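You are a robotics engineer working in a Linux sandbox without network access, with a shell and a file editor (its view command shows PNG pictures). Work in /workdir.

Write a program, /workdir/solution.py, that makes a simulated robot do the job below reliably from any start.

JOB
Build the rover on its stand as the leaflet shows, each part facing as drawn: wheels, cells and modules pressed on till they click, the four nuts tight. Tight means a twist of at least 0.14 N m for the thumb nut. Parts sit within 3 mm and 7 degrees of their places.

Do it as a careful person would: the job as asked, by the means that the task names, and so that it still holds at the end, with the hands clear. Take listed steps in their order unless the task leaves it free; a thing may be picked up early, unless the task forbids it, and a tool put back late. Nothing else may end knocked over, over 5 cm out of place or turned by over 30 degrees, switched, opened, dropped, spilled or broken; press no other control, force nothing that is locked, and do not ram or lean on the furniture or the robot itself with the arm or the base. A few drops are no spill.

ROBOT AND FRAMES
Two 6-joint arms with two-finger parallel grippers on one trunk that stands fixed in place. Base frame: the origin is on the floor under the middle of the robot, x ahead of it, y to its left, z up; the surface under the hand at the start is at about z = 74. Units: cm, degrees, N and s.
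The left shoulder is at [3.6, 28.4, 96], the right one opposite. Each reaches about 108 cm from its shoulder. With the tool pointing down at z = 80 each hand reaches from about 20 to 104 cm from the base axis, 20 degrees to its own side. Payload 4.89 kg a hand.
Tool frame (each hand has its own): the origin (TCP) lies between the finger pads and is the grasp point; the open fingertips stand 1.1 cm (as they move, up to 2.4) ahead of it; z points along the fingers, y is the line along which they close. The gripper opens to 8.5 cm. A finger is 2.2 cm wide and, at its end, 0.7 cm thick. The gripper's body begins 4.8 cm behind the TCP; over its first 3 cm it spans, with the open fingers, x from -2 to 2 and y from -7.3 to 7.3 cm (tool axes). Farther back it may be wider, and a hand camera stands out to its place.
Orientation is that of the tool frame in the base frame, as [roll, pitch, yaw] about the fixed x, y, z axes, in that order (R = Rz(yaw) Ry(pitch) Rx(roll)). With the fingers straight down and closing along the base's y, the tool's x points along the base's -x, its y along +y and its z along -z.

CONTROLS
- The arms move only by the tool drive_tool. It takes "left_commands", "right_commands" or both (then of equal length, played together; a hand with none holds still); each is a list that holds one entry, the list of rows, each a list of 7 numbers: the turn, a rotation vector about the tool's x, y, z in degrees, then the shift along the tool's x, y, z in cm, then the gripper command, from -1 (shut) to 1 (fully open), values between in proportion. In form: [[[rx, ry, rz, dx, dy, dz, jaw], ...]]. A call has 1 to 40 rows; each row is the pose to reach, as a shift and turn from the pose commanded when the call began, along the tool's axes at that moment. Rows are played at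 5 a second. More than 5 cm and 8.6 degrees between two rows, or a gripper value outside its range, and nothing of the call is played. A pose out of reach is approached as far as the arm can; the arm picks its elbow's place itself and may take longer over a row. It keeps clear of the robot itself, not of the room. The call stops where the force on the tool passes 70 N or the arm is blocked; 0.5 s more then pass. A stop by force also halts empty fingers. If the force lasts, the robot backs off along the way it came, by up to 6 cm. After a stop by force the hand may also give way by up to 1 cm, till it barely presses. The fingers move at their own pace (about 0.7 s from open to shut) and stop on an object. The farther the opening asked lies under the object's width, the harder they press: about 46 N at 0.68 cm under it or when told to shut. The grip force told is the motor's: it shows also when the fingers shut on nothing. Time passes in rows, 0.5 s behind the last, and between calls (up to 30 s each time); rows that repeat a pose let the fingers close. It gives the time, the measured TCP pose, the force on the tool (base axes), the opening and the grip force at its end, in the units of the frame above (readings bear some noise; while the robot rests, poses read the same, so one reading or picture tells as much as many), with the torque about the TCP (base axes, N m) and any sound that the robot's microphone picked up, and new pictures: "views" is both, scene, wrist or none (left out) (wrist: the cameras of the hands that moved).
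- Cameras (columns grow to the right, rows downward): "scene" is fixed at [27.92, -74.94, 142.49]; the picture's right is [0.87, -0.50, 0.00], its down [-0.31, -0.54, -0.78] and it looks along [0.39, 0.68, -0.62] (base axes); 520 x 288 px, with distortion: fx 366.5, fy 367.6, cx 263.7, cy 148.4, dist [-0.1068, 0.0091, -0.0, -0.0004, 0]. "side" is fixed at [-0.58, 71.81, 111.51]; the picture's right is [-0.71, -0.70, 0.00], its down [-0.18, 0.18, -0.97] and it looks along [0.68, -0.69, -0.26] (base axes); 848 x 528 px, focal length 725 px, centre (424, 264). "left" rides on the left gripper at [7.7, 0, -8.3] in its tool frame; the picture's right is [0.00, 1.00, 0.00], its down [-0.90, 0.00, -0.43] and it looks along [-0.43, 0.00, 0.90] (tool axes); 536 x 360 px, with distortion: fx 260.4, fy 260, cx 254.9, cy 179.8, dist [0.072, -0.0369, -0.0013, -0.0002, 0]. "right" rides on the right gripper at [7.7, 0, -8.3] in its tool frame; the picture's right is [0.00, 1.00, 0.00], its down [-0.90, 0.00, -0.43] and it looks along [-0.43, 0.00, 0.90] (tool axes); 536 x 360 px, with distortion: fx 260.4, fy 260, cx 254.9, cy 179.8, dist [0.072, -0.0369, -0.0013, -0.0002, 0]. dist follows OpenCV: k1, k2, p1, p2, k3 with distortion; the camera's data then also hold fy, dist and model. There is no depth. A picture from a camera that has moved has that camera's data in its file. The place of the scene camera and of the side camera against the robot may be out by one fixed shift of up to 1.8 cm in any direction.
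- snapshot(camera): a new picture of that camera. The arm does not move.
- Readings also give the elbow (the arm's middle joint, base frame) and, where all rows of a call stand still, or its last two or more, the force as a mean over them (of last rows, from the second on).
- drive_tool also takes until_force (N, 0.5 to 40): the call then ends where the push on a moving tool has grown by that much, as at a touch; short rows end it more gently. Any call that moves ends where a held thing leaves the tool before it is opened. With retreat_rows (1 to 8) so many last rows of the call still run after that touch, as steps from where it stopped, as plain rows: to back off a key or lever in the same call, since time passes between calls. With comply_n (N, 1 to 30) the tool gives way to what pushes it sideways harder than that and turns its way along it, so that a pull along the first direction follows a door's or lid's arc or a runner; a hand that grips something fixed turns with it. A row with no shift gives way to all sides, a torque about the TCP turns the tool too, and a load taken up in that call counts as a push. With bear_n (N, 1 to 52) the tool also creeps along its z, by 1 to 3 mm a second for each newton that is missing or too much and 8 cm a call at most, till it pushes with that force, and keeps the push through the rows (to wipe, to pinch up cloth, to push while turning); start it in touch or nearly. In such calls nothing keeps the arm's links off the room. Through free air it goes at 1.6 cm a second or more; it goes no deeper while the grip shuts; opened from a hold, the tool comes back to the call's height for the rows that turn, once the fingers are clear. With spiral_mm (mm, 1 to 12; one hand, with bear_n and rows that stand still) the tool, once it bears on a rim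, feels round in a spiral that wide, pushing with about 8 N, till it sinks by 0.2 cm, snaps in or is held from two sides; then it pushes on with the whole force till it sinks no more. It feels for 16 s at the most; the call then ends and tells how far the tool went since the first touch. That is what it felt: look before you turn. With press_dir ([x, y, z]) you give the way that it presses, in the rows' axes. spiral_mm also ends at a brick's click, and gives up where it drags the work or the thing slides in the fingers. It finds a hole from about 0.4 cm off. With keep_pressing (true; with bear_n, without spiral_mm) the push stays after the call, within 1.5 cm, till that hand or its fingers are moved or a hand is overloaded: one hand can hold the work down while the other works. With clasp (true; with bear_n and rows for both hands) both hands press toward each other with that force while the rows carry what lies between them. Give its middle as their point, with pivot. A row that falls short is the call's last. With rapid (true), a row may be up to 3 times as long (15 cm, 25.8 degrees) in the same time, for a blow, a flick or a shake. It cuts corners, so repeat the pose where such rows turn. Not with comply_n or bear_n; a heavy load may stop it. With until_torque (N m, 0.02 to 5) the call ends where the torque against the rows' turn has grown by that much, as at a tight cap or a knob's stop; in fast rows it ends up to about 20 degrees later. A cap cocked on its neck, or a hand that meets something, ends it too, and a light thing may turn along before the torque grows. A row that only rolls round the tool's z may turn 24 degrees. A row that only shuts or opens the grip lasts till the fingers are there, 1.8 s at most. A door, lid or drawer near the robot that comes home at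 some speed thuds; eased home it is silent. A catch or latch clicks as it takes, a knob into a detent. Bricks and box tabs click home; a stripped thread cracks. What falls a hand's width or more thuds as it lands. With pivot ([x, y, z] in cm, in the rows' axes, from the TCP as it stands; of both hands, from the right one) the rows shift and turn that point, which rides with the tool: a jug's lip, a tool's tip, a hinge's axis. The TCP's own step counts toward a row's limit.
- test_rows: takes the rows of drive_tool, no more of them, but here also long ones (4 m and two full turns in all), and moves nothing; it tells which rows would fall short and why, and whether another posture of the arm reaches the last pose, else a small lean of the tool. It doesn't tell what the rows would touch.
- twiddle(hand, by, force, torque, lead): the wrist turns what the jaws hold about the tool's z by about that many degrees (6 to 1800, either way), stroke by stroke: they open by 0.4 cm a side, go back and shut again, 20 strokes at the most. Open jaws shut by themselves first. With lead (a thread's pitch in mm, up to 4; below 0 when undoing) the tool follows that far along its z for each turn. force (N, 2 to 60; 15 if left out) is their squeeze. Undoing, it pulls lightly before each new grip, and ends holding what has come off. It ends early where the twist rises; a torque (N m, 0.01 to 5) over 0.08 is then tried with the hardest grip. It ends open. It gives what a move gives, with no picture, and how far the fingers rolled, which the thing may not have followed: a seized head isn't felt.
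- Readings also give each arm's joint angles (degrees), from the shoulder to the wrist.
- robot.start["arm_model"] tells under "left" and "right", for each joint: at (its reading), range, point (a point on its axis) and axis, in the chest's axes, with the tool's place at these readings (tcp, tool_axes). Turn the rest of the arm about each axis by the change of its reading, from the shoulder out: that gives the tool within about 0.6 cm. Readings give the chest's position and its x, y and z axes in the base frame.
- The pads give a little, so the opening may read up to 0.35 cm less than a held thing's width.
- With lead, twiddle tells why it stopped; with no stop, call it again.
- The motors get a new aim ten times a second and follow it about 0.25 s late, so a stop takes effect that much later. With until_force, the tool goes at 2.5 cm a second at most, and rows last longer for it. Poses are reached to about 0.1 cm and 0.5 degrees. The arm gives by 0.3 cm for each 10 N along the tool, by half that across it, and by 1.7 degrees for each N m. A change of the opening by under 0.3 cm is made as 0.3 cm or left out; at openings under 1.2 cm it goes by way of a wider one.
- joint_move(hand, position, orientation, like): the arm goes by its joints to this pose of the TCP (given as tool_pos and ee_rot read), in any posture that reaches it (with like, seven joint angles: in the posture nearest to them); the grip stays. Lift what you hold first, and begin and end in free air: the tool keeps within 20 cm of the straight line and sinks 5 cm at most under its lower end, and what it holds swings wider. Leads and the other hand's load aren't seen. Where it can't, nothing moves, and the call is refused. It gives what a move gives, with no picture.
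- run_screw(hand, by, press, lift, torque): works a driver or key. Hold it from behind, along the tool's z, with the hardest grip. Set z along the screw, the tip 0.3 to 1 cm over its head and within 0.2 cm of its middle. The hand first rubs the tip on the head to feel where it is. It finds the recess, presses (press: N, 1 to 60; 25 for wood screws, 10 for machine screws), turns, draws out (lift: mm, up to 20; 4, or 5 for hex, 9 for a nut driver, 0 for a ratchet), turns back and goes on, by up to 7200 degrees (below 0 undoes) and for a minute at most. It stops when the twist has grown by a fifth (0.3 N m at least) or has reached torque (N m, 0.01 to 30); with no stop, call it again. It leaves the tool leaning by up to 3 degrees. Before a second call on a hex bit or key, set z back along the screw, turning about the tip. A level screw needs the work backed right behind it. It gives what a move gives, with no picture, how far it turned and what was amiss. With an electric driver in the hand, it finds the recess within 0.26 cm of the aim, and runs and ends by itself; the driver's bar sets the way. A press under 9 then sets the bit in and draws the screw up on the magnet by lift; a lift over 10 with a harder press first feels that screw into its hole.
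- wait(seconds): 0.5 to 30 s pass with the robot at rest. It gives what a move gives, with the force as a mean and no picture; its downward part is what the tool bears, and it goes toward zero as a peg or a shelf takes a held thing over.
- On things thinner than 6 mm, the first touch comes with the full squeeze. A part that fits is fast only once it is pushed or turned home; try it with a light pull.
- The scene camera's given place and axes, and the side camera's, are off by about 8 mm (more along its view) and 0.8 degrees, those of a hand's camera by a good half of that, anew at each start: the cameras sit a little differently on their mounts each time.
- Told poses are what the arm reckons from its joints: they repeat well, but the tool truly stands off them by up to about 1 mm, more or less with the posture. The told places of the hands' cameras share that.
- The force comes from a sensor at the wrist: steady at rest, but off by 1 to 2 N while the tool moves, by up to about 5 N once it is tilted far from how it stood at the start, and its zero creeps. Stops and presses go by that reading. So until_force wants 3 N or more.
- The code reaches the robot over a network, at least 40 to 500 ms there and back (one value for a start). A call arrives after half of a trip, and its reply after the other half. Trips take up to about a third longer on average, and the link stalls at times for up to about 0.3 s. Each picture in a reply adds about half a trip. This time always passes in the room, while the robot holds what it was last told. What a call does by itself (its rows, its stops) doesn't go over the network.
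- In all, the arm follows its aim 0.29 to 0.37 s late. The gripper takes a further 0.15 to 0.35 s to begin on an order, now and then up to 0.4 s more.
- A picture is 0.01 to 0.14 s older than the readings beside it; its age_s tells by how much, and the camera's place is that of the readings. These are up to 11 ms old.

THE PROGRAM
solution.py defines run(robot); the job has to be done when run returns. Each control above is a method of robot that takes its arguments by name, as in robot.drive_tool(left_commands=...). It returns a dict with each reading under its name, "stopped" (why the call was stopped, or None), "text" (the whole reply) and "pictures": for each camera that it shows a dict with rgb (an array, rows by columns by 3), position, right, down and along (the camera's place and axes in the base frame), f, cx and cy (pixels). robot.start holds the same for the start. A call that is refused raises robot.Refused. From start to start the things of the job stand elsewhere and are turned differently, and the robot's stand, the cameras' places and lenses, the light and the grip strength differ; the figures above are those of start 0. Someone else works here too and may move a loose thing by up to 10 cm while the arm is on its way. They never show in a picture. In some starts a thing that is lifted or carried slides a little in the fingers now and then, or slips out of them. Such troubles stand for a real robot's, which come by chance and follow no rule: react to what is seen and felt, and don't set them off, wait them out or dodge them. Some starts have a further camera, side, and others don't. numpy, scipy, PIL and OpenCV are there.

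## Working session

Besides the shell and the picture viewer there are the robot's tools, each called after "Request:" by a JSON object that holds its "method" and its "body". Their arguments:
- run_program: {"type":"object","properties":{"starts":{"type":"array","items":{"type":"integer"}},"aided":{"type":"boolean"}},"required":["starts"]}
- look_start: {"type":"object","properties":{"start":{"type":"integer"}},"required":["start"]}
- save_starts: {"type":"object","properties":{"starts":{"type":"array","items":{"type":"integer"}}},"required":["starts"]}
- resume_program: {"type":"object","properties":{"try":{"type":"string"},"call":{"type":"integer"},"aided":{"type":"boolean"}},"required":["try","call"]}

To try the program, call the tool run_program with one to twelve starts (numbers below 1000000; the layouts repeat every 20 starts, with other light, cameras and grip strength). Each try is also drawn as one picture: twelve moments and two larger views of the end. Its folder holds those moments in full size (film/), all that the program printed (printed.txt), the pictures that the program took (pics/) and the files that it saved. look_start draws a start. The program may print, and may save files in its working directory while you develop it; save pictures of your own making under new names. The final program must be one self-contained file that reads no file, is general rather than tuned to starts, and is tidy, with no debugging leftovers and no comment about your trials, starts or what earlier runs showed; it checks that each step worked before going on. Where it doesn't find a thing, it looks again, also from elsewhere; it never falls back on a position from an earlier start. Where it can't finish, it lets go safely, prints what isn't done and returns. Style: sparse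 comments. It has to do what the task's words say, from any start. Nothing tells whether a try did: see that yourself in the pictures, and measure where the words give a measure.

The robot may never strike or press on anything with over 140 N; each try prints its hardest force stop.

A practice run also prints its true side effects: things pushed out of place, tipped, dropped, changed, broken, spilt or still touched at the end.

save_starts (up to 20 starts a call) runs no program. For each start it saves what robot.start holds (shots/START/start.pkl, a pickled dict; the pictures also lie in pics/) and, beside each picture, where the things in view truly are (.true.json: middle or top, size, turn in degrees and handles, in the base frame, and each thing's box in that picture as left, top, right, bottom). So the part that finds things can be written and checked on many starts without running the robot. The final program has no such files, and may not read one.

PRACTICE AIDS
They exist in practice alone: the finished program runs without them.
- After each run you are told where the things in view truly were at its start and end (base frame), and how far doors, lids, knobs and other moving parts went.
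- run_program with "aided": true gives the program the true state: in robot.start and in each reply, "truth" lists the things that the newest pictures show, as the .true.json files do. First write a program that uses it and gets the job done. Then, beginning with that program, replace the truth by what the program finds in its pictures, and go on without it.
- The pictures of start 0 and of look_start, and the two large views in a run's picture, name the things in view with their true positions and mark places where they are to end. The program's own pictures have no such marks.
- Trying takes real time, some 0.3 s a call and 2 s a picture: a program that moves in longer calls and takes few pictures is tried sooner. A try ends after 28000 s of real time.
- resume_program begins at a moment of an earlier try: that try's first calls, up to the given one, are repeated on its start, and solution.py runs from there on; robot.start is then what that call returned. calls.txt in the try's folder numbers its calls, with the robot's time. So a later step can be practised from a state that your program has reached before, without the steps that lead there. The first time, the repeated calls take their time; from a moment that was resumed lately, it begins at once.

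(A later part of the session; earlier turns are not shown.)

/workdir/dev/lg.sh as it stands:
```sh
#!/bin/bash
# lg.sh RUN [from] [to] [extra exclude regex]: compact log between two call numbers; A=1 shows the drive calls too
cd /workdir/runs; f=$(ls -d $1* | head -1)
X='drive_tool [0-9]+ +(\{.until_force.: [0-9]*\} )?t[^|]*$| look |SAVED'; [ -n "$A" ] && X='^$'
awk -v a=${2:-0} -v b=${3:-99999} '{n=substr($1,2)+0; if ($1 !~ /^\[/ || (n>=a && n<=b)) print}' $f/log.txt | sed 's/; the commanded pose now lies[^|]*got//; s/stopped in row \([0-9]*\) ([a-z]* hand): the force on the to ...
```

View /workdir/runs/018_start0/film.png

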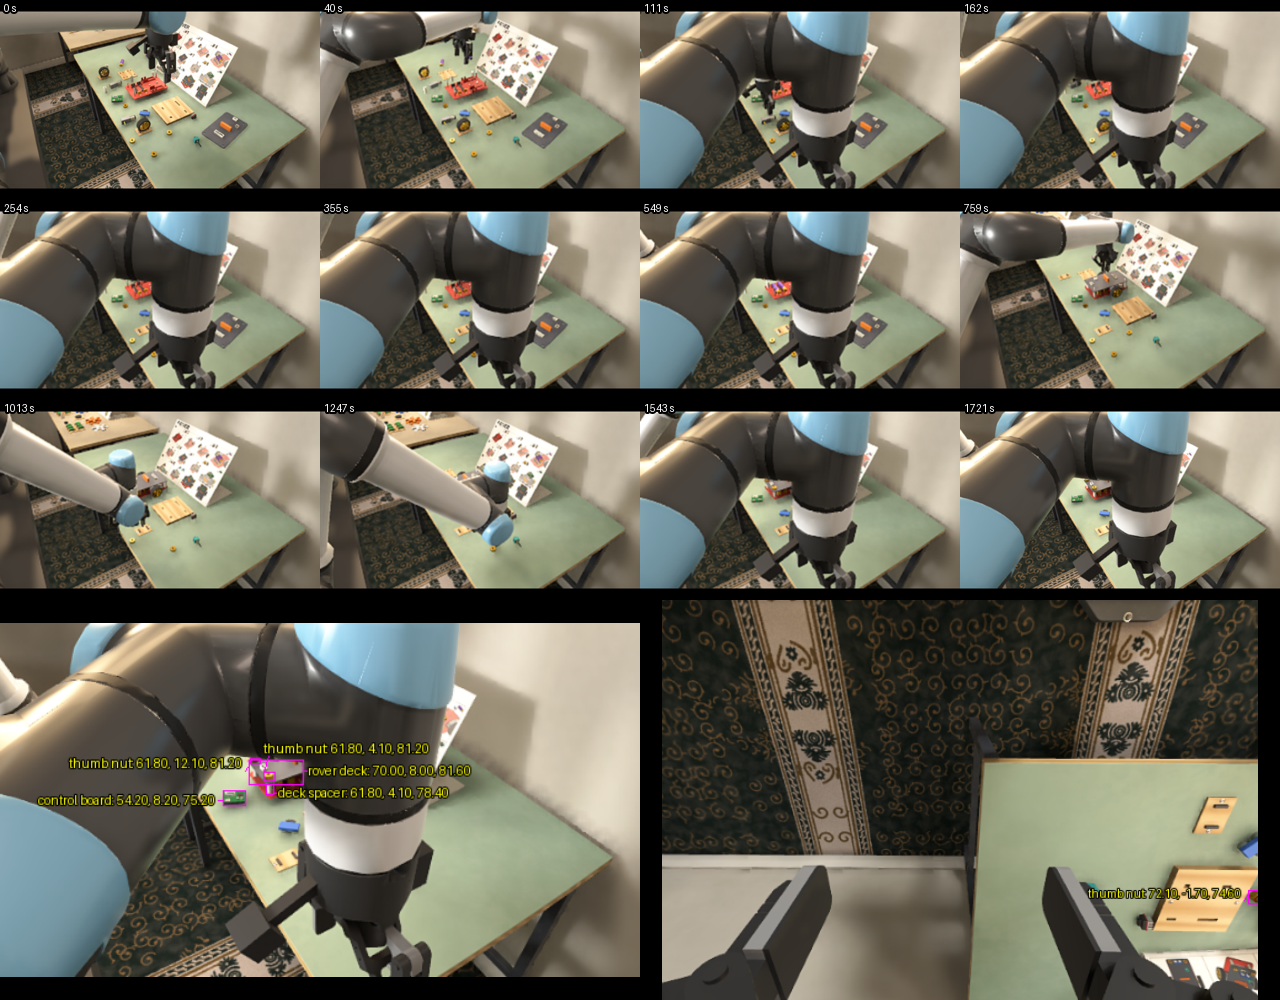

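```bash
cd /workdir && W=250 dev/lg.sh 018_start0 325 560 'regrasp|at grasp|inspected'
```

```text
[325] plan deck [85.854 -32.609 74.396] [-0.01 -0.01 -167.09] right 0.91 [85.855 -32.609 76.945] [-179.99 -0.01 102.91] -> [70.05 8.075 83.145] [179.99 0.08 -90.76] seat
[330] hold [0.015 0.004 2.516] [179.72 -0.04 -89.9] pre d[-0.008 0.026 -0.] r[-0.01 0.12 0.02] free d[-0.031 -0.001 0.037] r[-0. 0. 0.] 0.56
[334] review d[-0.029 0.002 0.021] r[0.11 -0.04 -0.07] aside 0.012 0.49 0.56
[334] realign d[-0.063 0.016 -0.] r[0. -0. 0.01] 0.24
[334] left 2.40 F 0.0 d[0.041 -0.023 2.397] r[0.03 0.14 -0.14] False
[336] left 0.97 F -0.1 d[0.001 0.017 0.967] r[0.03 0.14 -0.14] False
[337] left 0.39 F -0.2 d[0.011 -0.023 0.387] r[0.03 0.14 -0.14] False
[338] left -0.01 F 2.7 d[0.041 -0.003 -0.013] r[-0.17 0.04 -0.15] False
[345] realign d[0.032 -0.018 0.001] r[0.01 0. 0.15] 0.22
[345] CHECK deck d[-0.003 0.062 -0.07] r[0.13 -0. -0.27] [0.09 0.3] 0.47 True
[345] plan nut [64.039 -22.691 73.952] [-1.51 -0.55 0.01] right 0.47 [64.011 -22.614 76.865] [-178.49 0.55 -179.99] -> [61.777 4.157 83.505] [179.92 0.04 -150.6] seat
[349] plan nut [64.025 -22.702 73.995] [-0. -0.01 0.] right 0.39 [64.025 -22.702 76.909] [-180. 0.01 -180.] -> [61.777 4.157 83.505] [179.92 0.04 -150.6] seat
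[353] SETBACK the grip missed
[355] plan nut [64.03 -22.701 73.991] [-0.01 -0.01 -0.3] right 0.39 [64.03 -22.7 76.904] [-179.99 0.01 179.7] -> [61.777 4.157 83.505] [179.92 0.04 -150.6] seat
[359] SETBACK the nut is not where it was
[360] plan nut [53.296 -28.93 73.945] [-1.02 2.24 -0.04] right 0.44 [53.41 -28.878 76.856] [-179.6 -2.43 -165.03] -> [61.777 4.157 83.505] [179.92 0.04 -150.6] seat
[364] plan nut [53.331 -28.925 73.989] [-0.01 -0. 0.] right 0.39 [53.33 -28.925 76.902] [-179.99 0. -180.] -> [61.777 4.157 83.505] [179.92 0.04 -150.6] seat
[369] hold [-0.048 0.008 2.887] [179.92 0.66 -180.] pre d[-0.014 -0.006 0.004] r[-0.03 -0.45 -0.3] free d[-0.186 -0.003 0.233] r[-0.02 -0.69 -0.] 0.42
[372] review d[-0.023 0.008 0.056] r[0.1 -0.11 0.] aside 0.018 0.51 0.42
[372] realign d[-0.016 0.004 0.] r[0.01 -0. 0.05] 0.35
[372] left 1.97 F 0.0 d[0.023 0.023 1.969] r[0.17 -0.03 -0.16] False
[374] left 0.67 F 0.7 d[0.033 0.003 0.669] r[0.17 -0.03 -0.16] False
[374] left 0.67 F 0.7 d[0.033 0.003 0.669] r[0.17 -0.03 -0.16] False
[376] r twiddle {'hand': 'right', 'by': 1500, 'force': 20, 'torque': 0.2, 'lead': 1.0} t899 [61.75 4.15 83.76] F [-1. -0.2 0.2] T [0.01 -0.12 0.01] w 3.24 g 0.0 | fingers rolled: 1050.0 | strokes: 7
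[376] twiddle d[-0.014 -0.005 0.253] r[-0.61 0.71 -149.95]
[377] r twiddle {'hand': 'right', 'by': 1500, 'force': 20, 'torque': 0.2, 'lead': 1.0} t960 [61.68 4.09 83.58] F [-0.9 -0.1 -0.1] T [0.01 -0.12 0.01] w 3.24 g 0.0 | fingers rolled: 900.0 | strokes: 6
[377] twiddle d[-0.084 -0.065 0.073] r[0.25 0.03 -149.95]
[378] r twiddle {'hand': 'right', 'by': 1500, 'force': 20, 'torque': 0.2, 'lead': 1.0} t995 [61.71 4.04 83.59] F [-0.7 -0.2 0.2] T [0.01 -0.09 0.] w 3.24 g 0.0 | fingers rolled: 201.0 | strokes: 4 | stopped: the twist at the wrist rose to the torque 
[378] twiddle d[-0.054 -0.115 0.083] r[-0.16 -0.12 -14.95]
[384] realign d[-0.08 0.002 -0.001] r[-0.01 0. 0.83] 0.38
[384] CHECK nut d[0.044 0.046 -0.116] r[0.12 -1.53 0.11] [0.13 1.54] 0.61 True
[384] plan nut [49.143 -18.879 74.002] [-0.51 5.7 -0.05] right 0.48 [49.433 -18.853 76.901] [-179.49 -5.7 179.95] -> [61.702 12.025 83.525] [179.91 0.04 -149.71] seat
[388] plan nut [49.252 -18.902 73.993] [-0.01 -0. 0.] left 0.39 [49.252 -18.901 76.907] [-180. 0.01 135.] -> [61.702 12.025 83.525] [179.91 -0.03 165.29] seat
[393] plan nut [49.293 -18.92 74.002] [-0. 0. -0.] left 0.39 [49.294 -18.92 76.916] [-180. 0. 135.] -> [61.702 12.025 83.525] [179.91 -0.03 165.29] seat
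[398] hold [-0.03 0.007 2.919] [-179.58 -0.39 135.] pre d[-0.047 -0.044 -0.003] r[0.19 0.7 0.04] free d[-0.165 0.001 0.238] r[0.02 1.09 -0.] 0.36
[401] review d[-0.129 0.009 0.136] r[0.02 -0.57 -0.] aside 0.021 0.49 0.36
[401] realign d[0.101 -0.033 0.001] r[0. 0.02 0.01] 0.3
[401] left 1.90 F 0.0 d[-0.133 0.041 1.902] r[0.04 0.01 0.01] False
[403] left 0.67 F 0.2 d[0.027 -0.009 0.672] r[-0.05 0.04 0.] False
[403] left 0.67 F 0.2 d[0.027 -0.009 0.672] r[-0.05 0.04 0.] False
[405] l twiddle {'hand': 'left', 'by': 1500, 'force': 20, 'torque': 0.2, 'lead': 1.0} t1120 [61.83 12.03 83.92] F [0.4 -1.4 -0.1] T [0.2 0.08 0.04] w 3.28 g 0.1 | fingers rolled: 1050.0 | strokes: 7
[405] twiddle d[0.028 0.06 0.376] r[-0.34 -0.29 -149.69]
[406] l twiddle {'hand': 'left', 'by': 1500, 'force': 20, 'torque': 0.2, 'lead': 1.0} t1182 [61.88 12.03 83.73] F [0.3 -0.5 0.] T [0.06 0.06 0.04] w 3.24 g 0.1 | fingers rolled: 900.0 | strokes: 6
[406] twiddle d[0.078 0.06 0.186] r[0.33 1.34 -149.49]
[407] l twiddle {'hand': 'left', 'by': 1500, 'force': 20, 'torque': 0.2, 'lead': 1.0} t1217 [61.81 12.06 83.66] F [0.6 -1.2 0.3] T [0.16 0.1 0.07] w 3.31 g 0.1 | fingers rolled: 202.0 | strokes: 4 | stopped: the twist at the wrist rose to the torque 
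[407] twiddle d[0.008 0.09 0.116] r[0.7 0.44 -10.6]
[413] realign d[0.02 0.056 -0.001] r[0. 0.02 -0.38] 0.36
[413] CHECK nut d[0.087 0.081 -0.157] r[-0.02 -2.13 0.55] [0.2 2.13] 0.52 True
[413] plan nut [60.839 -30.483 73.905] [-1.42 -0.61 0.02] right 0.6 [60.808 -30.411 76.818] [-178.79 0.96 165.02] -> [78.461 3.59 83.563] [179.89 0.01 -150.08] seat
[418] plan nut [60.806 -30.444 73.988] [-0. -0.01 0.] right 0.46 [60.806 -30.444 76.657] [-180. 0.01 -180.] -> [78.46 3.591 83.316] [179.89 0.01 -150.08] seat
[423] hold [-0.067 0.006 2.644] [179.98 0.24 -180.] pre d[-0.034 0.068 -0.003] r[0.11 -0.13 0.09] free d[-0.187 -0.002 0.211] r[0.01 -0.59 0.] 0.38
[426] review d[-0.061 0.006 0.058] r[0.07 0.08 0.] aside 0.015 0.42 0.38
[426] realign d[-0.019 0.085 -0.003] r[-0. 0.01 0.24] 0.46
[426] left 1.85 F 0.0 d[-0.117 -0.33 1.85] r[0.25 0.11 0.44] False
[428] left 0.69 F 0.0 d[0.013 -0.02 0.69] r[0.25 0.11 0.24] False
[428] left 0.69 F 0.0 d[0.013 -0.02 0.69] r[0.25 0.11 0.24] False
[430] r twiddle {'hand': 'right', 'by': 1500, 'force': 20, 'torque': 0.2, 'lead': 1.0} t1299 [78.52 3.65 83.93] F [-1.1 0.3 0.2] T [-0.05 -0.16 0.01] w 0.0 g 37.0 | fingers rolled: 340.0 | strokes: 3 | stopped: the grip shut on nothing
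[430] twiddle d[0.028 -0.262 0.485] r[0.02 0.42 19.64]
[431] r twiddle {'hand': 'right', 'by': 1500, 'force': 20, 'torque': 0.2, 'lead': 1.0} t1302 [78.52 3.65 83.93] F [-1.4 0.1 0.4] T [-0.02 -0.18 0.01] w 0.0 g 36.5 | fingers rolled: 0.0 | strokes: 0 | stopped: the jaws are shut, and hold nothing
[431] twiddle d[0.028 -0.262 0.485] r[0.02 0.42 19.64]
[432] r twiddle {'hand': 'right', 'by': 1500, 'force': 20, 'torque': 0.2, 'lead': 1.0} t1304 [78.52 3.65 83.93] F [-1.1 0.5 0.3] T [-0.08 -0.17 0.01] w 0.0 g 37.2 | fingers rolled: 0.0 | strokes: 0 | stopped: the jaws are shut, and hold nothing
[432] twiddle d[0.028 -0.262 0.485] r[0.02 0.42 19.64]
[432] SETBACK it does not get tight
[434] plan nut [55.67 1.798 74.044] [-8.73 -1.27 0.19] left 1.28 [55.604 2.241 76.923] [-171.27 1.27 -179.81] -> [78.492 3.911 83.696] [179.92 -0.08 165.16] seat
[435] r drive_tool 23 t1311 [78.46 3.54 105.07] F [-0.6 0.2 -0.2] T [-0.04 -0.07 0.01] w 1.01 g 0.0 | right hand out of reach, approached as far as the arm can: row 5 (row 5: joint 3 at its end (1 is at the shoulder); short by 2.9 cm and 0.0 degrees)
[438] r drive_tool 19 t1318 [78.26 3.41 105.97] F [-0.9 1. -0.1] T [-0.15 -0.11 -0.01] w 1.01 g 0.0 | right hand out of reach, approached as far as the arm can: row 1 (row 1: joint 3 at its end (1 is at the shoulder); short by 2.1 cm and 0.0 degrees)
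[440] plan nut [55.653 1.895 74.01] [0. -0. -0.] left 0.24 [55.653 1.895 76.678] [180. 0. 165.] -> [78.492 3.912 83.445] [179.92 -0.08 165.16] seat
[441] r drive_tool 19 t1324 [78.08 3.27 106.94] F [-1.1 0.2 -0.2] T [-0.04 -0.13 0.01] w 1.01 g 0.2 | right hand out of reach, approached as far as the arm can: row 1 (row 1: joint 3 at its end (1 is at the shoulder); short by 1.1 cm and 0.0 degrees)
[446] hold [-0.043 0.01 2.657] [179.89 0.32 165.] pre d[-0.037 0.011 -0.003] r[0.13 -0.14 0.14] free d[-0.211 0.001 0.244] r[-0. -0.95 0.] 0.39
[448] r drive_tool 19 t1336 [77.92 3.26 107.34] F [-1.1 0.6 -0.2] T [-0.09 -0.14 -0.01] w 1.01 g 0.0 | right hand out of reach, approached as far as the arm can: row 1 (row 1: joint 3 at its end (1 is at the shoulder); short by 0.6 cm and 0.0 degrees
[449] l drive_tool 10 t1338 [69.28 3.11 87.88] F [0.7 -0.5 -0.6] T [0.08 0.12 0.07] w 2.16 g 45.5 | left hand out of reach, approached as far as the arm can: row 6 (row 6: the arm would meet the other arm; short by 1.7 cm and 0.0 degrees)
[450] l drive_tool 5 t1340 [69.24 3.1 87.89] F [0.4 -0.4 -0.2] T [0.06 0.09 0.07] w 2.16 g 45.6 | left hand out of reach, approached as far as the arm can: row 1 (row 1: the arm would meet the other arm; short by 3.1 cm and 0.0 degrees)
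[450] SETBACK the left hand falls short
[451] r drive_tool 19 t1341 [77.88 3.26 107.68] F [-0.6 0.3 -0.6] T [-0.05 -0.07 0.] w 1.01 g 0.1 | right hand out of reach, approached as far as the arm can: row 1 (row 1: the arm would meet the other arm; short by 0.4 cm and 0.0 degrees)
[453] review d[-0.129 0.014 0.122] r[0.05 -1.13 0.] aside 0.025 0.45 0.39
[453] left 0.98 F 0.0 d[-0.045 -0.021 0.983] r[0.09 0.05 -0.04] False
[459] plan nut [55.617 1.868 74.013] [0.09 0.04 0.9] left 0.23 [55.619 1.864 76.682] [179.94 -0.08 150.9] -> [78.492 3.912 83.445] [179.92 -0.08 165.16] seat
[464] plan nut [55.625 1.902 73.995] [-0. -0. 0.] left 0.29 [55.625 1.902 76.664] [180. 0. 150.] -> [78.492 3.912 83.445] [179.92 -0.08 165.16] seat
[469] hold [-0.016 0.008 2.697] [-179.75 -0.54 150.] pre d[-0.052 0.048 -0.006] r[0.43 0.72 0.29] free d[-0.161 0.001 0.216] r[-0.02 0.99 0.] 0.47
[472] review d[-0.097 0.005 0.127] r[0.04 0.11 -0.] aside 0.006 0.5 0.47
[472] realign d[0.066 -0.006 0.] r[0. 0. 0.01] 0.07
[472] left 1.51 F 0.0 d[-0.148 -0.527 1.505] r[-0.13 0.05 -1.16] False
[474] left 0.69 F -1.0 d[0.002 -0.017 0.685] r[-0.16 -0.05 0.04] False
[474] left 0.69 F -1.0 d[0.002 -0.017 0.685] r[-0.16 -0.05 0.04] False
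[476] l twiddle {'hand': 'left', 'by': 1500, 'force': 20, 'torque': 0.2, 'lead': 1.0} t1411 [78.61 4.39 84.28] F [0.4 -1.1 0.3] T [0.12 0.05 0.04] w 0.0 g 35.5 | fingers rolled: 150.0 | strokes: 2 | stopped: the grip shut on nothing
[476] twiddle d[-0.043 -0.066 0.426] r[0.12 -0.78 30.04]
[477] l twiddle {'hand': 'left', 'by': 1500, 'force': 20, 'torque': 0.2, 'lead': 1.0} t1413 [78.61 4.39 84.28] F [0.4 -0.7 -0.2] T [0.09 0.08 0.04] w 0.0 g 35.8 | fingers rolled: 0.0 | strokes: 0 | stopped: the jaws are shut, and hold nothing
[477] twiddle d[-0.043 -0.066 0.426] r[0.12 -0.78 30.04]
[478] l twiddle {'hand': 'left', 'by': 1500, 'force': 20, 'torque': 0.2, 'lead': 1.0} t1416 [78.61 4.39 84.28] F [0.4 -0.7 -0.1] T [0.09 0.07 0.03] w 0.0 g 35.6 | fingers rolled: 0.0 | strokes: 0 | stopped: the jaws are shut, and hold nothing
[478] twiddle d[-0.043 -0.066 0.426] r[0.12 -0.78 30.04]
[478] SETBACK it does not get tight
[480] SETBACK no grip is free
[501] plan nut [78.807 5.088 80.718] [8.28 -6.91 -1.] left 1.2 [78.844 5.06 83.592] [179.08 -4.27 -135.35] -> [79.111 12.174 84.033] [179.88 -15. -149.81] seat
[506] hemmed in nut [78.721 4.847 80.562] [-0. -0. 0.] <<run_path>.Part object at 0x7fc26eb71ad0>
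[506] plan nut [78.721 4.847 80.562] [-0. -0. 0.] left 1.39 [78.721 4.848 83.475] [-180. 0. 165.] -> [79.989 31.567 76.914] [180. 0. 180.] layover
[511] hold [-0.005 0.005 3.124] [-179.99 -0.13 165.] pre d[-0.017 -0.052 -0.002] r[0.22 0.13 -0.04] free d[-0.035 0.002 0.053] r[0.01 0.29 -0.] 0.33
[514] review d[-0.114 0.001 0.149] r[-0.03 2.35 0.] aside 0.027 0.37 0.33
[514] left 0.96 F 0.0 d[-0.027 0.009 0.956] r[-0.02 0.03 0.] False
[519] plan nut [79.98 31.585 73.966] [-0.01 0.04 15.] left 0.39 [79.982 31.586 76.879] [-179.98 -0.03 180.] -> [78.634 11.951 84.129] [179.92 -0.08 165.16] seat
[523] plan nut [79.984 31.614 74.001] [-0. 0. -0.] left 0.27 [79.984 31.614 76.67] [-180. -0. 180.] -> [78.634 11.952 83.868] [179.92 -0.08 165.16] seat
[528] hold [0.009 0.009 2.702] [179.99 -0.3 -180.] pre d[-0.03 0.053 0.] r[-0.09 0.31 -0.07] free d[-0.156 -0.001 0.223] r[0. 0.56 -0.] 0.42
[531] review d[-0.153 0.01 0.199] r[-0.01 -3.21 -0.] aside 0.026 0.45 0.42
[531] realign d[0.041 0.028 0.] r[-0. 0. 0.04] 0.09
[531] left 0.33 F 0.0 d[-0.375 1.195 0.335] r[-0.96 -2.93 -3.7] False
[531] left 0.33 F 0.0 d[-0.375 1.195 0.335] r[-0.96 -2.93 -3.7] False
[535] l twiddle {'hand': 'left', 'by': 1500, 'force': 20, 'torque': 0.2, 'lead': 1.0} t1538 [78.98 10.72 85.76] F [0.6 -0.7 -0.3] T [0.08 0.11 0.03] w 0.0 g 36.7 | fingers rolled: 0.0 | strokes: 0 | stopped: the jaws are shut, and hold nothing
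[535] twiddle d[0.006 -0.008 0.56] r[0.02 0.02 -12.4]
[536] l twiddle {'hand': 'left', 'by': 1500, 'force': 20, 'torque': 0.2, 'lead': 1.0} t1540 [78.98 10.72 85.76] F [0.9 -0.6 0.1] T [0.06 0.15 0.02] w 0.0 g 36.7 | fingers rolled: 0.0 | strokes: 0 | stopped: the jaws are shut, and hold nothing
[536] twiddle d[0.006 -0.008 0.56] r[0.02 0.02 -12.4]
[537] l twiddle {'hand': 'left', 'by': 1500, 'force': 20, 'torque': 0.2, 'lead': 1.0} t1543 [78.98 10.72 85.76] F [0.7 -0.6 -0.2] T [0.06 0.13 0.03] w 0.0 g 37.4 | fingers rolled: 0.0 | strokes: 0 | stopped: the jaws are shut, and hold nothing
[537] twiddle d[0.006 -0.008 0.56] r[0.02 0.02 -12.4]
[537] SETBACK it does not get tight
[539] SETBACK no grip is free
[560] SETBACK no grip is free
[560] SETBACK no grip is free
```

```bash
cd /workdir && W=200 dev/lg.sh 018_start1 85 215 'regrasp|at grasp|inspected|realign|review' | grep -v 'plan' | head -60; echo; W=200 dev/lg.sh 018_start2 88 230 'regrasp|at grasp|inspected|realign' | uniq | head -50
```

```text
[89] hold [0.624 0.01 2.176] [-179.98 0.52 -179.99] pre d[-0.023 0.013 -0.009] r[-0.09 -0.41 -0.11] free d[0.03 -0.001 -0.074] r[0.01 -0.09 0.01] 0.34
[92] left 3.01 F 0.0 d[-0.025 -0.068 3.009] r[-0.02 0.04 -0.09] False
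[94] left 1.68 F 0.6 d[0.015 0.022 1.679] r[-0.02 0.04 -0.09] False
[95] left 0.43 F 0.1 d[0.005 0.032 0.429] r[-0.02 0.14 -0.09] False
[96] left -0.00 F 2.4 d[0.035 0.022 -0.001] r[0.08 0.04 -0.09] False
[103] CHECK motor d[-0.032 0.029 0.018] r[0.99 -0.49 0.06] [0.05 1.11] 0.5 True
[112] hold [0.595 0.01 2.188] [0.02 0.49 -179.99] pre d[-0.027 0.009 -0.009] r[-0.11 -0.46 0.12] free d[0.022 -0.001 -0.063] r[-0.01 -0.06 -0.01] 0.35
[115] left 3.03 F 0.0 d[-0.008 0.017 3.027] r[-0.02 0.06 0.01] False
[117] left 1.69 F 0.3 d[0.012 -0.003 1.687] r[-0.02 0.06 0.01] False
[118] left 0.43 F 0.8 d[0.002 0.007 0.427] r[-0.02 0.06 0.01] False
[119] left -0.02 F 3.7 d[0.012 0.007 -0.023] r[0.08 0.06 0.01] False
[126] CHECK motor d[-0.045 0.041 0.007] r[0.8 -0.13 0.05] [0.06 0.82] 0.47 True
[137] hold [-0.085 0.012 1.083] [179.87 0. 90.18] pre d[-0.039 -0.011 -0.004] r[-0. -0.26 -0.04] free d[-0.14 0. 0.151] r[0. 0.04 -0.07] 0.44
[140] left 1.96 F 0.0 d[0.075 -1.956 0.024] r[-0.02 0.13 0.01] False
[142] left 0.81 F 5.6 d[-0.035 -0.806 0.034] r[-0.22 0.23 0.01] False
[142] MISS [0. 0. 0.]
[144] left 1.98 F 0.0 d[0.019 -1.977 0.115] r[-0.02 0.23 0.14] False
[146] left 0.86 F 6.3 d[-0.011 -0.857 0.025] r[-0.32 0.23 0.14] False
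[146] MISS [-0. -0. -0.14]
[148] left 1.97 F 0.0 d[0.021 -1.968 -0.234] r[-0.02 0.23 0.02] False
[150] left 0.88 F 6.9 d[0.011 -0.878 -0.004] r[-0.22 -0.17 0.02] False
[150] MISS [0. 0. 0.14]
[152] left 1.96 F 0.0 d[-0.115 -1.961 0.188] r[-0.02 -0.26 -0.07] False
[154] left 0.86 F 6.4 d[0.005 -0.861 0.038] r[-0.22 -0.16 -0.07] False
[154] MISS [0.14 0. -0.]
[156] left 1.94 F 0.0 d[0.356 -1.94 -0.002] r[-0.02 -0.26 0.01] False
[158] left 0.85 F 5.2 d[0.016 -0.85 0.018] r[-0.12 -0.26 0.01] False
[158] MISS [-0.14 -0. 0.]
[160] left 1.99 F 0.0 d[-0.146 -1.992 0.268] r[-0.02 -0.26 0.17] False
[162] left 0.84 F 6.9 d[0.024 -0.842 0.038] r[-0.12 -0.26 0.07] False
[162] MISS [-0. -0. -0.28]
[164] left 1.97 F 0.0 d[-0.033 -1.966 -0.551] r[-0.02 -0.26 0.06] False
[166] left 0.85 F 5.6 d[-0.013 -0.846 -0.001] r[-0.22 -0.16 0.06] False
[166] MISS [0. 0. 0.28]
[168] left 1.96 F 0.0 d[-0.118 -1.963 0.5] r[-0.02 -0.26 0.06] False
[170] left 0.83 F 6.9 d[0.002 -0.833 0.02] r[-0.22 -0.16 0.06] False
[170] MISS [0.14 0. -0.14]
[172] left 1.98 F 0.0 d[0.269 -1.985 -0.241] r[-0.02 -0.25 -0.02] False
[174] left 0.83 F 6.3 d[-0.051 -0.835 -0.021] r[-0.42 0.25 -0.12] False
[174] MISS [-0.14 -0. 0.14]
[176] left 1.91 F 0.0 d[0.059 -1.906 0.32] r[-0.23 0.25 0.16] False
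[178] left 0.84 F 3.9 d[-0.001 -0.836 -0.02] r[-0.32 0.25 0.06] False
[178] left 0.84 F 3.9 d[-0.001 -0.836 -0.02] r[-0.32 0.25 0.06] False
[179] left 0.79 F 26.6 d[0.019 -0.786 -0.01] r[-0.62 0.15 -0.14] False
[180] left 0.56 F 34.8 d[0.019 -0.556 -0.02] r[-1.02 0.15 -0.24] False
[181] left 0.22 F 38.3 d[0.009 -0.216 -0.1] r[-1.12 0.15 -0.34] False
[182] left -0.39 F 38.0 d[0.009 0.394 -0.24] r[-1.72 0.26 -0.44] False
[183] left -0.42 F 50.0 d[-0.001 0.424 -0.28] r[-2.52 0.36 -0.65] False
[184] left -0.44 F 62.6 d[0.029 0.444 -0.29] r[-3.12 0.47 -0.65] False
[184] left -0.44 F 62.6 d[0.029 0.444 -0.29] r[-3.12 0.47 -0.65] False
[191] CHECK wheel d[0.14 -0.035 -0.031] r[3.7 -0.01 1.] [0.15 3.83] 0.11 False
[201] hold [-0.055 0.011 1.014] [-179.23 0. 89.97] pre d[-0.035 0.024 -0.007] r[-0. 0.74 -0.04] free d[-0.073 0.001 0.064] r[-0. -0.19 0.01] 0.33
[204] left 1.92 F 0.0 d[-0.009 1.917 0.02] r[0.21 -0.03 -0.01] False
[206] left 0.67 F 2.5 d[0.001 0.667 -0.04] r[0.31 0.07 -0.02] False
[206] left 0.67 F 2.5 d[0.001 0.667 -0.04] r[0.31 0.07 -0.02] False
[207] left 0.64 F 22.7 d[0.021 0.637 -0.02] r[1.01 0.07 0.19] False
[208] left 0.40 F 29.8 d[0.041 0.397 -0.04] r[1.21 0.17 0.09] False
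[209] left 0.30 F 41.9 d[0.011 0.297 -0.04] r[1.71 0.27 0.19] False
[210] left -0.26 F 39.5 d[0.021 -0.263 -0.08] r[1.71 0.18 0.39] False
[211] left -0.49 F 50.0 d[0.041 -0.493 -0.03] r[2.11 0.28 0.69] False

[92] hold [0.606 0.003 2.257] [-0.02 0.67 179.93] pre d[-0.009 0.002 -0.003] r[-0.04 -0.63 -0.1] free d[0.001 0. -0.009] r[-0.01 -0.06 0.01] 0.45
[95] review d[0.002 0.007 -0.028] r[0.07 0.06 0.07] aside 0.016 0.48 0.45
[95] left 3.02 F 0.0 d[0.023 -0.001 3.016] r[0.26 -0.09 0.12] False
[97] left 1.74 F -0.1 d[0.023 -0.011 1.736] r[0.16 -0.09 0.12] False
[98] left 0.39 F 0.3 d[0.003 -0.041 0.386] r[0.16 -0.09 0.12] False
[99] left 0.05 F 3.3 d[0.023 -0.011 0.046] r[0.16 -0.09 0.12] False
[106] CHECK motor d[-0.006 0.019 0.002] r[0.33 -0.34 -0.09] [0.02 0.48] 0.58 True
[106] plan spacer [57.61 8.253 75.701] [-0.01 -1.69 0.] right 0.18 [57.577 8.253 76.839] [-178.53 0.83 -119.99] -> [41.014 11.022 76.938] [-180. 0. -135.] layover
[110] plan spacer [57.56 8.223 75.787] [-0. 0. -0.] right 0.1 [57.56 8.223 76.925] [-180. -0. -120.] -> [41.014 11.022 76.938] [-180. 0. -135.] layover
[115] hold [0.013 0.004 1.134] [179.95 -0.01 -120.] pre d[-0.002 -0.015 0.005] r[0.12 0.25 -0.21] free d[-0.052 -0.004 0.16] r[-0.03 2.45 0.] 0.17
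[118] review d[-0.082 0.003 0.101] r[0.02 1.93 -0.] aside 0.003 0.26 0.17
[118] left 0.94 F 0.0 d[-0.016 -0.007 0.936] r[0.02 -0.19 0.1] False
[123] plan wheel [41.206 -25.482 77.165] [0.73 0. -0.15] left 0.36 [41.206 -25.495 78.197] [180. -0.73 89.85] -> [56.532 5.4 78.753] [-180. -0.03 89.96] seat
[128] plan wheel [41.242 -25.474 77.286] [0.04 0. 0.09] left 0.35 [41.242 -25.474 78.318] [180. -0.04 90.09] -> [56.532 5.4 78.753] [-180. -0.03 89.96] seat
[133] hold [-0.028 0.002 1.087] [179.78 -0. 89.95] pre d[-0.031 0.033 -0.002] r[-0.2 -0.22 0.1] free d[-0.144 -0. 0.163] r[-0. 0.04 0.03] 0.4
[136] review d[0.005 0.007 -0.011] r[-0. 0.67 -0.05] aside 0.008 0.35 0.4
[136] left 2.03 F 0.0 d[0.019 2.03 0.012] r[-0.04 0.09 -0.03] False
[138] left 0.75 F 2.7 d[0.029 0.75 0.002] r[-0.04 0.09 -0.03] False
[139] left 0.71 F 24.9 d[-0.001 0.71 0.022] r[0.76 0.19 0.17] False
[140] left 0.34 F 28.9 d[0.029 0.34 -0.058] r[1.06 0.19 0.17] False
[141] left 0.06 F 36.2 d[0.019 0.06 -0.048] r[1.36 0.29 0.28] False
[142] left -0.33 F 39.5 d[-0.001 -0.33 -0.098] r[1.36 0.29 0.28] False
[143] left -0.46 F 51.3 d[0.029 -0.46 -0.108] r[1.96 0.19 0.48] False
[150] CHECK wheel d[-0.32 -0.067 -0.199] r[0.94 0. -0.22] [0.38 0.97] 0.08 True
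[150] SETBACK it does not sit right
[151] plan wheel [56.168 5.258 77.523] [0.97 0.02 0.11] right 0.99 [56.168 5.236 78.845] [179.98 0.97 -89.89] -> [56.488 5.324 79.044] [179.98 0.03 -89.67] seat
[157] hemmed in wheel [56.055 6.064 76.779] [0. 0. -179.21] <<run_path>.Part object at 0x7f22a6da2a50>
[157] plan wheel [56.055 6.064 76.779] [0. 0. -179.21] left 3.24 [56.031 7.781 77.771] [-180. -60. -89.21] -> [49.022 30.522 76.708] [180. 30. 180.] layover
[162] hemmed in wheel [56.082 6.098 76.777] [0. 0. -179.16] <<run_path>.Part object at 0x7f22a6da2c50>
[162] plan wheel [56.082 6.098 76.777] [0. 0. -179.16] left 3.24 [56.057 7.815 77.769] [180. -60. -89.16] -> [49.022 30.522 76.708] [180. 30. 180.] layover
[167] hold [0.021 -0.01 1.957] [120.11 0.07 90.04] pre d[0.012 -0.03 0.005] r[-0.04 0.2 -0.15] free d[-0.031 -0. 0.053] r[-0.02 -0.05 0.01] 0.27
[170] review d[-0.018 0.012 0.162] r[0.09 -0.46 -0.05] aside 0.084 0.33 0.27
[170] left 0.87 F 0.0 d[0.071 -0.019 0.866] r[-0.02 -0.55 -0.2] False
[175] plan wheel [41.212 21.553 77.17] [0.44 -0. -179.71] right 0.37 [41.212 21.561 78.201] [180. -0.44 -89.71] -> [56.573 -9.376 78.747] [179.98 0.03 -89.67] seat
[181] plan wheel [41.216 21.482 77.245] [0.01 0. 0.03] right 0.33 [41.216 21.482 78.277] [180. 0.01 -89.97] -> [56.488 5.324 78.754] [179.98 0.03 -89.67] seat
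[186] hold [0.041 0.013 1.044] [179.67 0. -89.94] pre d[-0.005 0.002 0.004] r[0.1 0.41 0.2] free d[-0.153 0.002 0.151] r[-0. -0.69 -0.] 0.43
[189] review d[-0.005 0.003 -0.009] r[-0. 0.87 -0.1] aside 0.010 0.37 0.43
[189] left 1.95 F 0.0 d[0.016 1.951 0.016] r[-0.24 0.06 0.14] False
[191] left 0.62 F 0.1 d[0.046 0.621 0.026] r[-0.24 0.06 0.14] False
[192] left 0.10 F 7.1 d[0.016 0.101 0.066] r[0.06 -0.04 0.14] False
[193] r drive_tool 6 t410 [56.5 5.33 78.93] F [-0.4 17. 1.2] T [0.09 0.03 -0.02] w 5.55 g 47.4 | heard: snap
[193] left -0.02 F 17.0 d[-0.004 -0.019 0.166] r[0.56 -0.13 0.14] True
[200] CHECK wheel d[0.016 0.082 0.004] r[-2.17 -0.02 0.02] [0.08 2.17] 0.44 True
[200] SETBACK no grip is free
[222] plan wheel [49.872 30.545 74.96] [89.96 -0.15 0.] right 3.21 [49.166 29.845 76.676] [-179.84 30.08 -134.92] -> [56.615 -11.119 78.713] [-179.98 -59.99 90.47] seat
[223] SETBACK there is no clear way
[223] plan wheel [49.872 30.545 74.96] [89.96 -0.15 0.] right 3.21 [49.166 29.845 76.676] [-179.84 30.08 -134.92] -> [56.615 -11.119 78.713] [-179.98 -59.99 90.47] seat
[223] SETBACK there is no clear way
[223] plan wheel [49.872 30.545 74.96] [89.96 -0.15 0.] right 3.21 [49.166 29.845 76.676] [-179.84 30.08 -134.92] -> [56.615 -11.119 78.713] [-179.98 -59.99 90.47] seat
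[223] SETBACK there is no clear way
```

```bash
cd /workdir && W=200 dev/lg.sh 018_start4 88 170 'regrasp|at grasp|realign|review|left .* F' | head -24; echo; W=200 dev/lg.sh 018_start5 88 230 'regrasp|at grasp|inspected' | uniq | head -60
```

```text
[91] hold [0.537 0.007 2.2] [-0.21 0.43 179.85] pre d[-0.045 0.004 -0.013] r[-0.17 -0.48 -0.15] free d[0.011 -0. -0.051] r[0.01 -0.01 0.01] 0.4
[105] CHECK motor d[-0.048 0.012 0.022] r[0.33 -0.2 0.08] [0.05 0.39] 0.52 True
[105] plan spacer [53.336 4.203 75.736] [-0.22 -0.13 0.] right 0.1 [53.333 4.207 76.874] [-179.74 0. -150.] -> [42.432 -0.989 76.938] [-180. 0. -150.] layover
[110] inspected spacer d[0.009 0.019 0.069] r[0.22 0.13 -0.] [53.345 4.222 75.804] [-0. -0. 0.] 0.53 [2.81 0.53 0.]
[110] plan spacer [53.319 22.6 75.833] [0.55 0.86 0.01] left 0.11 [53.336 22.59 76.971] [179.7 -0.98 165.01] -> [49.906 45.515 76.938] [-180. 0. -165.] layover
[115] inspected spacer d[0.024 -0.005 -0.027] r[-0.54 -0.86 -0.] [53.343 22.596 75.806] [0.01 0. 0.] 0.55 [2.8 0.56 0.]
[115] plan spacer [53.343 22.596 75.806] [0.01 0. 0.] left 0.09 [53.343 22.596 76.944] [179.99 -0. 165.] -> [49.906 45.515 76.938] [-180. 0. -165.] layover
[120] hold [0.028 0.01 1.122] [179.93 -0.16 165.] pre d[0.001 0.013 -0.] r[0.01 0.23 -0.] free d[0.038 0. -0.011] r[0.01 0.83 -0.] 0.22
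[128] plan wheel [41.153 -10.498 77.26] [0.75 -0. -0.24] right 0.39 [41.153 -10.511 78.291] [-180. 0.75 -90.24] -> [56.398 20.412 78.809] [179.75 0.01 -89.89] seat
[134] inspected wheel d[0.05 0.028 -0.022] r[-0.01 -1.18 179.83] [41.203 -10.469 77.238] [0. 0. 179.6] 0.54 [2.4 0.53 0.96]
[134] plan wheel [41.203 -10.469 77.238] [0. 0. 179.6] left 0.51 [41.203 -10.469 78.27] [-180. 0. 89.6] -> [56.398 20.412 78.809] [179.75 0.01 -89.89] seat
[139] inspected wheel d[-0.051 0.025 0.038] r[0. 0.01 -179.48] [41.152 -10.444 77.276] [0.01 0. 0.11] 0.49 [2.46 0.49 0.97]
[139] plan wheel [41.152 -10.444 77.276] [0.01 0. 0.11] right 0.38 [41.152 -10.444 78.308] [180. 0.01 -89.89] -> [56.398 20.412 78.809] [179.75 0.01 -89.89] seat
[145] inspected wheel d[0.039 -0.02 -0.07] r[-0. -0.03 179.49] [41.191 -10.464 77.207] [-0.01 0. 179.6] 0.53 [2.37 0.52 0.97]
[145] plan wheel [41.191 -10.464 77.207] [-0.01 0. 179.6] left 0.51 [41.191 -10.464 78.238] [-180. -0.01 89.6] -> [56.398 20.412 78.809] [179.75 0.01 -89.89] seat
[150] inspected wheel d[-0.041 0.03 0.11] r[0. 0.04 -179.49] [41.15 -10.435 77.316] [0.02 0. 0.11] 0.5 [2.49 0.5 0.97]
[150] plan wheel [41.15 -10.435 77.316] [0.02 0. 0.11] right 0.38 [41.15 -10.435 78.348] [180. 0.02 -89.89] -> [56.398 20.412 78.809] [179.75 0.01 -89.89] seat
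[156] inspected wheel d[0.012 -0.022 -0.17] r[-0. -0.07 179.54] [41.162 -10.456 77.146] [-0.03 0. 179.65] 0.53 [2.39 0.51 0.98]
[156] plan wheel [41.162 -10.456 77.146] [-0.03 0. 179.65] left 0.51 [41.162 -10.457 78.178] [180. -0.03 89.65] -> [56.398 20.412 78.809] [179.75 0.01 -89.89] seat
[161] inspected wheel d[-0.018 0.02 0.151] r[0. 0.08 -179.53] [41.145 -10.436 77.297] [0.03 0. 0.12] 0.51 [2.49 0.51 0.95]
[161] plan wheel [41.145 -10.436 77.297] [0.03 0. 0.12] right 0.38 [41.145 -10.437 78.328] [180. 0.03 -89.88] -> [56.398 20.412 78.809] [179.75 0.01 -89.89] seat
[167] inspected wheel d[0.037 -0.034 -0.068] r[-0. -0.08 179.51] [41.182 -10.47 77.229] [-0.02 0. 179.63] 0.54 [2.4 0.53 0.98]
[167] plan wheel [41.182 -10.47 77.229] [-0.02 0. 179.63] left 0.51 [41.182 -10.471 78.26] [180. -0.02 89.63] -> [56.398 20.412 78.809] [179.75 0.01 -89.89] seat

[91] hold [0.548 0.008 2.25] [-0.11 0.87 179.93] pre d[-0.012 -0.004 -0.003] r[0.04 -0.72 -0.06] free d[-0.01 -0. 0.004] r[0.02 -0.09 0.] 0.34
[94] review d[0.048 0.011 -0.019] r[0.15 0.31 0.05] aside 0.031 0.37 0.34
[94] realign d[0.012 0.03 0.] r[0.01 0.01 -0.03] 0.45
[94] left 3.04 F 0.0 d[0.059 -0.018 3.043] r[-0.21 0.07 -0.16] False
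[96] left 1.65 F 0.0 d[0.039 -0.038 1.653] r[-0.21 0.07 -0.16] False
[97] left 0.39 F 0.3 d[0.039 0.042 0.393] r[-0.21 0.07 -0.16] False
[98] left 0.04 F 3.1 d[0.029 0.022 0.043] r[-0.11 0.07 -0.16] False
[105] realign d[-0.002 0.013 0.001] r[0.01 0.02 0.04] 0.44
[105] CHECK motor d[-0.01 -0.004 0.041] r[0.01 -0.2 -0.42] [0.04 0.46] 0.48 True
[105] plan wheel [41.174 31.549 77.207] [0.48 0. -179.83] right 0.34 [41.174 31.557 78.238] [180. -0.48 -89.83] -> [56.503 0.752 78.749] [179.92 0.02 -89.93] seat
[111] plan wheel [41.155 31.473 77.29] [0.02 0. -179.98] right 0.33 [41.155 31.473 78.321] [180. -0.02 -89.98] -> [56.503 0.752 78.749] [179.92 0.02 -89.93] seat
[116] hold [-0.044 0.009 1.033] [-179.74 -0. 90.02] pre d[-0.027 -0.012 -0.001] r[0. 0.21 0.13] free d[-0.169 -0. 0.185] r[-0. -0.35 0.06] 0.46
[119] review d[0.032 0.017 -0.017] r[-0. 0.82 -0.] aside 0.022 0.36 0.46
[119] realign d[-0.04 0.014 0.] r[0. 0. -0.13] 0.44
[119] left 1.97 F 0.0 d[0.065 -1.974 0.031] r[0.03 0.12 -0.06] False
[121] left 0.88 F 6.0 d[0.035 -0.884 0.001] r[-0.17 0.12 -0.06] False
[121] MISS [0. 0. 0.]
[123] review d[0.004 0.01 -0.023] r[-0. 0.86 0.01] aside 0.015 0.37 0.46
[123] realign d[-0.01 0.022 0.] r[0. -0. -0.05] 0.47
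[123] left 2.04 F 0.0 d[0.061 -2.035 0.131] r[0.03 0.12 -0.01] False
[125] left 0.89 F 7.5 d[0.001 -0.885 -0.029] r[-0.17 0.12 -0.01] False
[125] MISS [-0. 0. -0.14]
[127] review d[0.013 0.003 0.044] r[-0. 0.89 -0.02] aside 0.038 0.37 0.46
[127] realign d[0.012 -0.035 -0.001] r[0. -0. 0.] 0.46
[127] left 1.92 F 0.0 d[-0.002 -1.92 -0.258] r[0.02 0.12 -0.01] False
[129] left 0.84 F 6.9 d[0.008 -0.84 -0.018] r[-0.28 0.12 -0.01] False
[129] MISS [0. -0. 0.14]
[131] review d[0.051 0.009 -0.04] r[0. 0.76 0.01] aside 0.016 0.37 0.46
[131] realign d[-0.005 0.018 -0.] r[0. -0. 0.02] 0.48
[131] left 1.92 F 0.0 d[-0.108 -1.918 0.093] r[0.02 0.13 -0.03] False
[133] left 0.86 F 6.3 d[-0.018 -0.858 -0.017] r[-0.18 0.13 -0.03] False
[133] MISS [0.14 0. -0.]
[135] review d[0.058 0.003 -0.016] r[0. 0.79 0.02] aside 0.035 0.37 0.46
[135] realign d[0.002 -0.016 -0.001] r[0. -0. 0.] 0.44
[135] left 1.91 F 0.0 d[0.24 -1.912 0.023] r[0.02 0.13 -0.03] False
[137] left 0.84 F 7.2 d[0.04 -0.842 0.013] r[-0.28 0.13 -0.03] False
[137] MISS [-0.14 -0. 0.]
[139] review d[0.035 0.01 -0.025] r[0. 0.84 0.02] aside 0.015 0.36 0.46
[139] realign d[-0.005 0.028 -0.] r[-0. -0. -0.16] 0.47
[139] left 1.98 F 0.0 d[-0.124 -1.976 0.264] r[0.02 0.13 0.13] False
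[141] left 0.89 F 6.3 d[0.016 -0.886 -0.006] r[-0.18 0.23 0.13] False
[141] MISS [-0. 0. -0.28]
[143] review d[0.008 0.01 0.031] r[-0. 0.99 0.] aside 0.028 0.36 0.46
[143] realign d[0.006 -0.02 -0.] r[0. -0. 0.18] 0.45
[143] left 1.99 F 0.0 d[-0.014 -1.99 -0.526] r[0.02 0.13 -0.05] False
[145] left 0.84 F 7.6 d[0.026 -0.84 0.024] r[-0.28 0.13 -0.05] False
[145] MISS [0. -0. 0.28]
[147] review d[0.002 0. 0.009] r[-0. 0.9 -0.02] aside 0.007 0.39 0.46
[147] realign d[0.012 0.029 0.] r[0. -0. -0.06] 0.47
[147] left 1.97 F 0.0 d[-0.138 -1.968 0.434] r[0.02 0.13 0.01] False
[149] left 0.89 F 4.6 d[-0.018 -0.888 -0.016] r[-0.18 0.23 0.01] False
[149] MISS [0.14 0. -0.14]
[151] review d[0.027 0.001 -0.009] r[-0. 0.86 -0.01] aside 0.015 0.36 0.46
[151] realign d[-0.001 -0.006 -0.] r[-0. -0. -0.] 0.46
[151] left 1.95 F 0.0 d[0.293 -1.952 -0.256] r[0.02 0.14 0.01] False
[153] left 0.87 F 7.5 d[0.003 -0.872 0.034] r[-0.28 0.14 0.01] False
[153] MISS [-0.14 -0. 0.14]
[155] review d[0.04 0.006 0.018] r[-0. 0.83 -0.02] aside 0.043 0.38 0.46
[155] realign d[0.001 -0.02 -0.] r[0. 0. 0.02] 0.48
[155] left 1.90 F 0.0 d[-0.02 -1.902 0.324] r[0.02 0.14 -0.01] False
```

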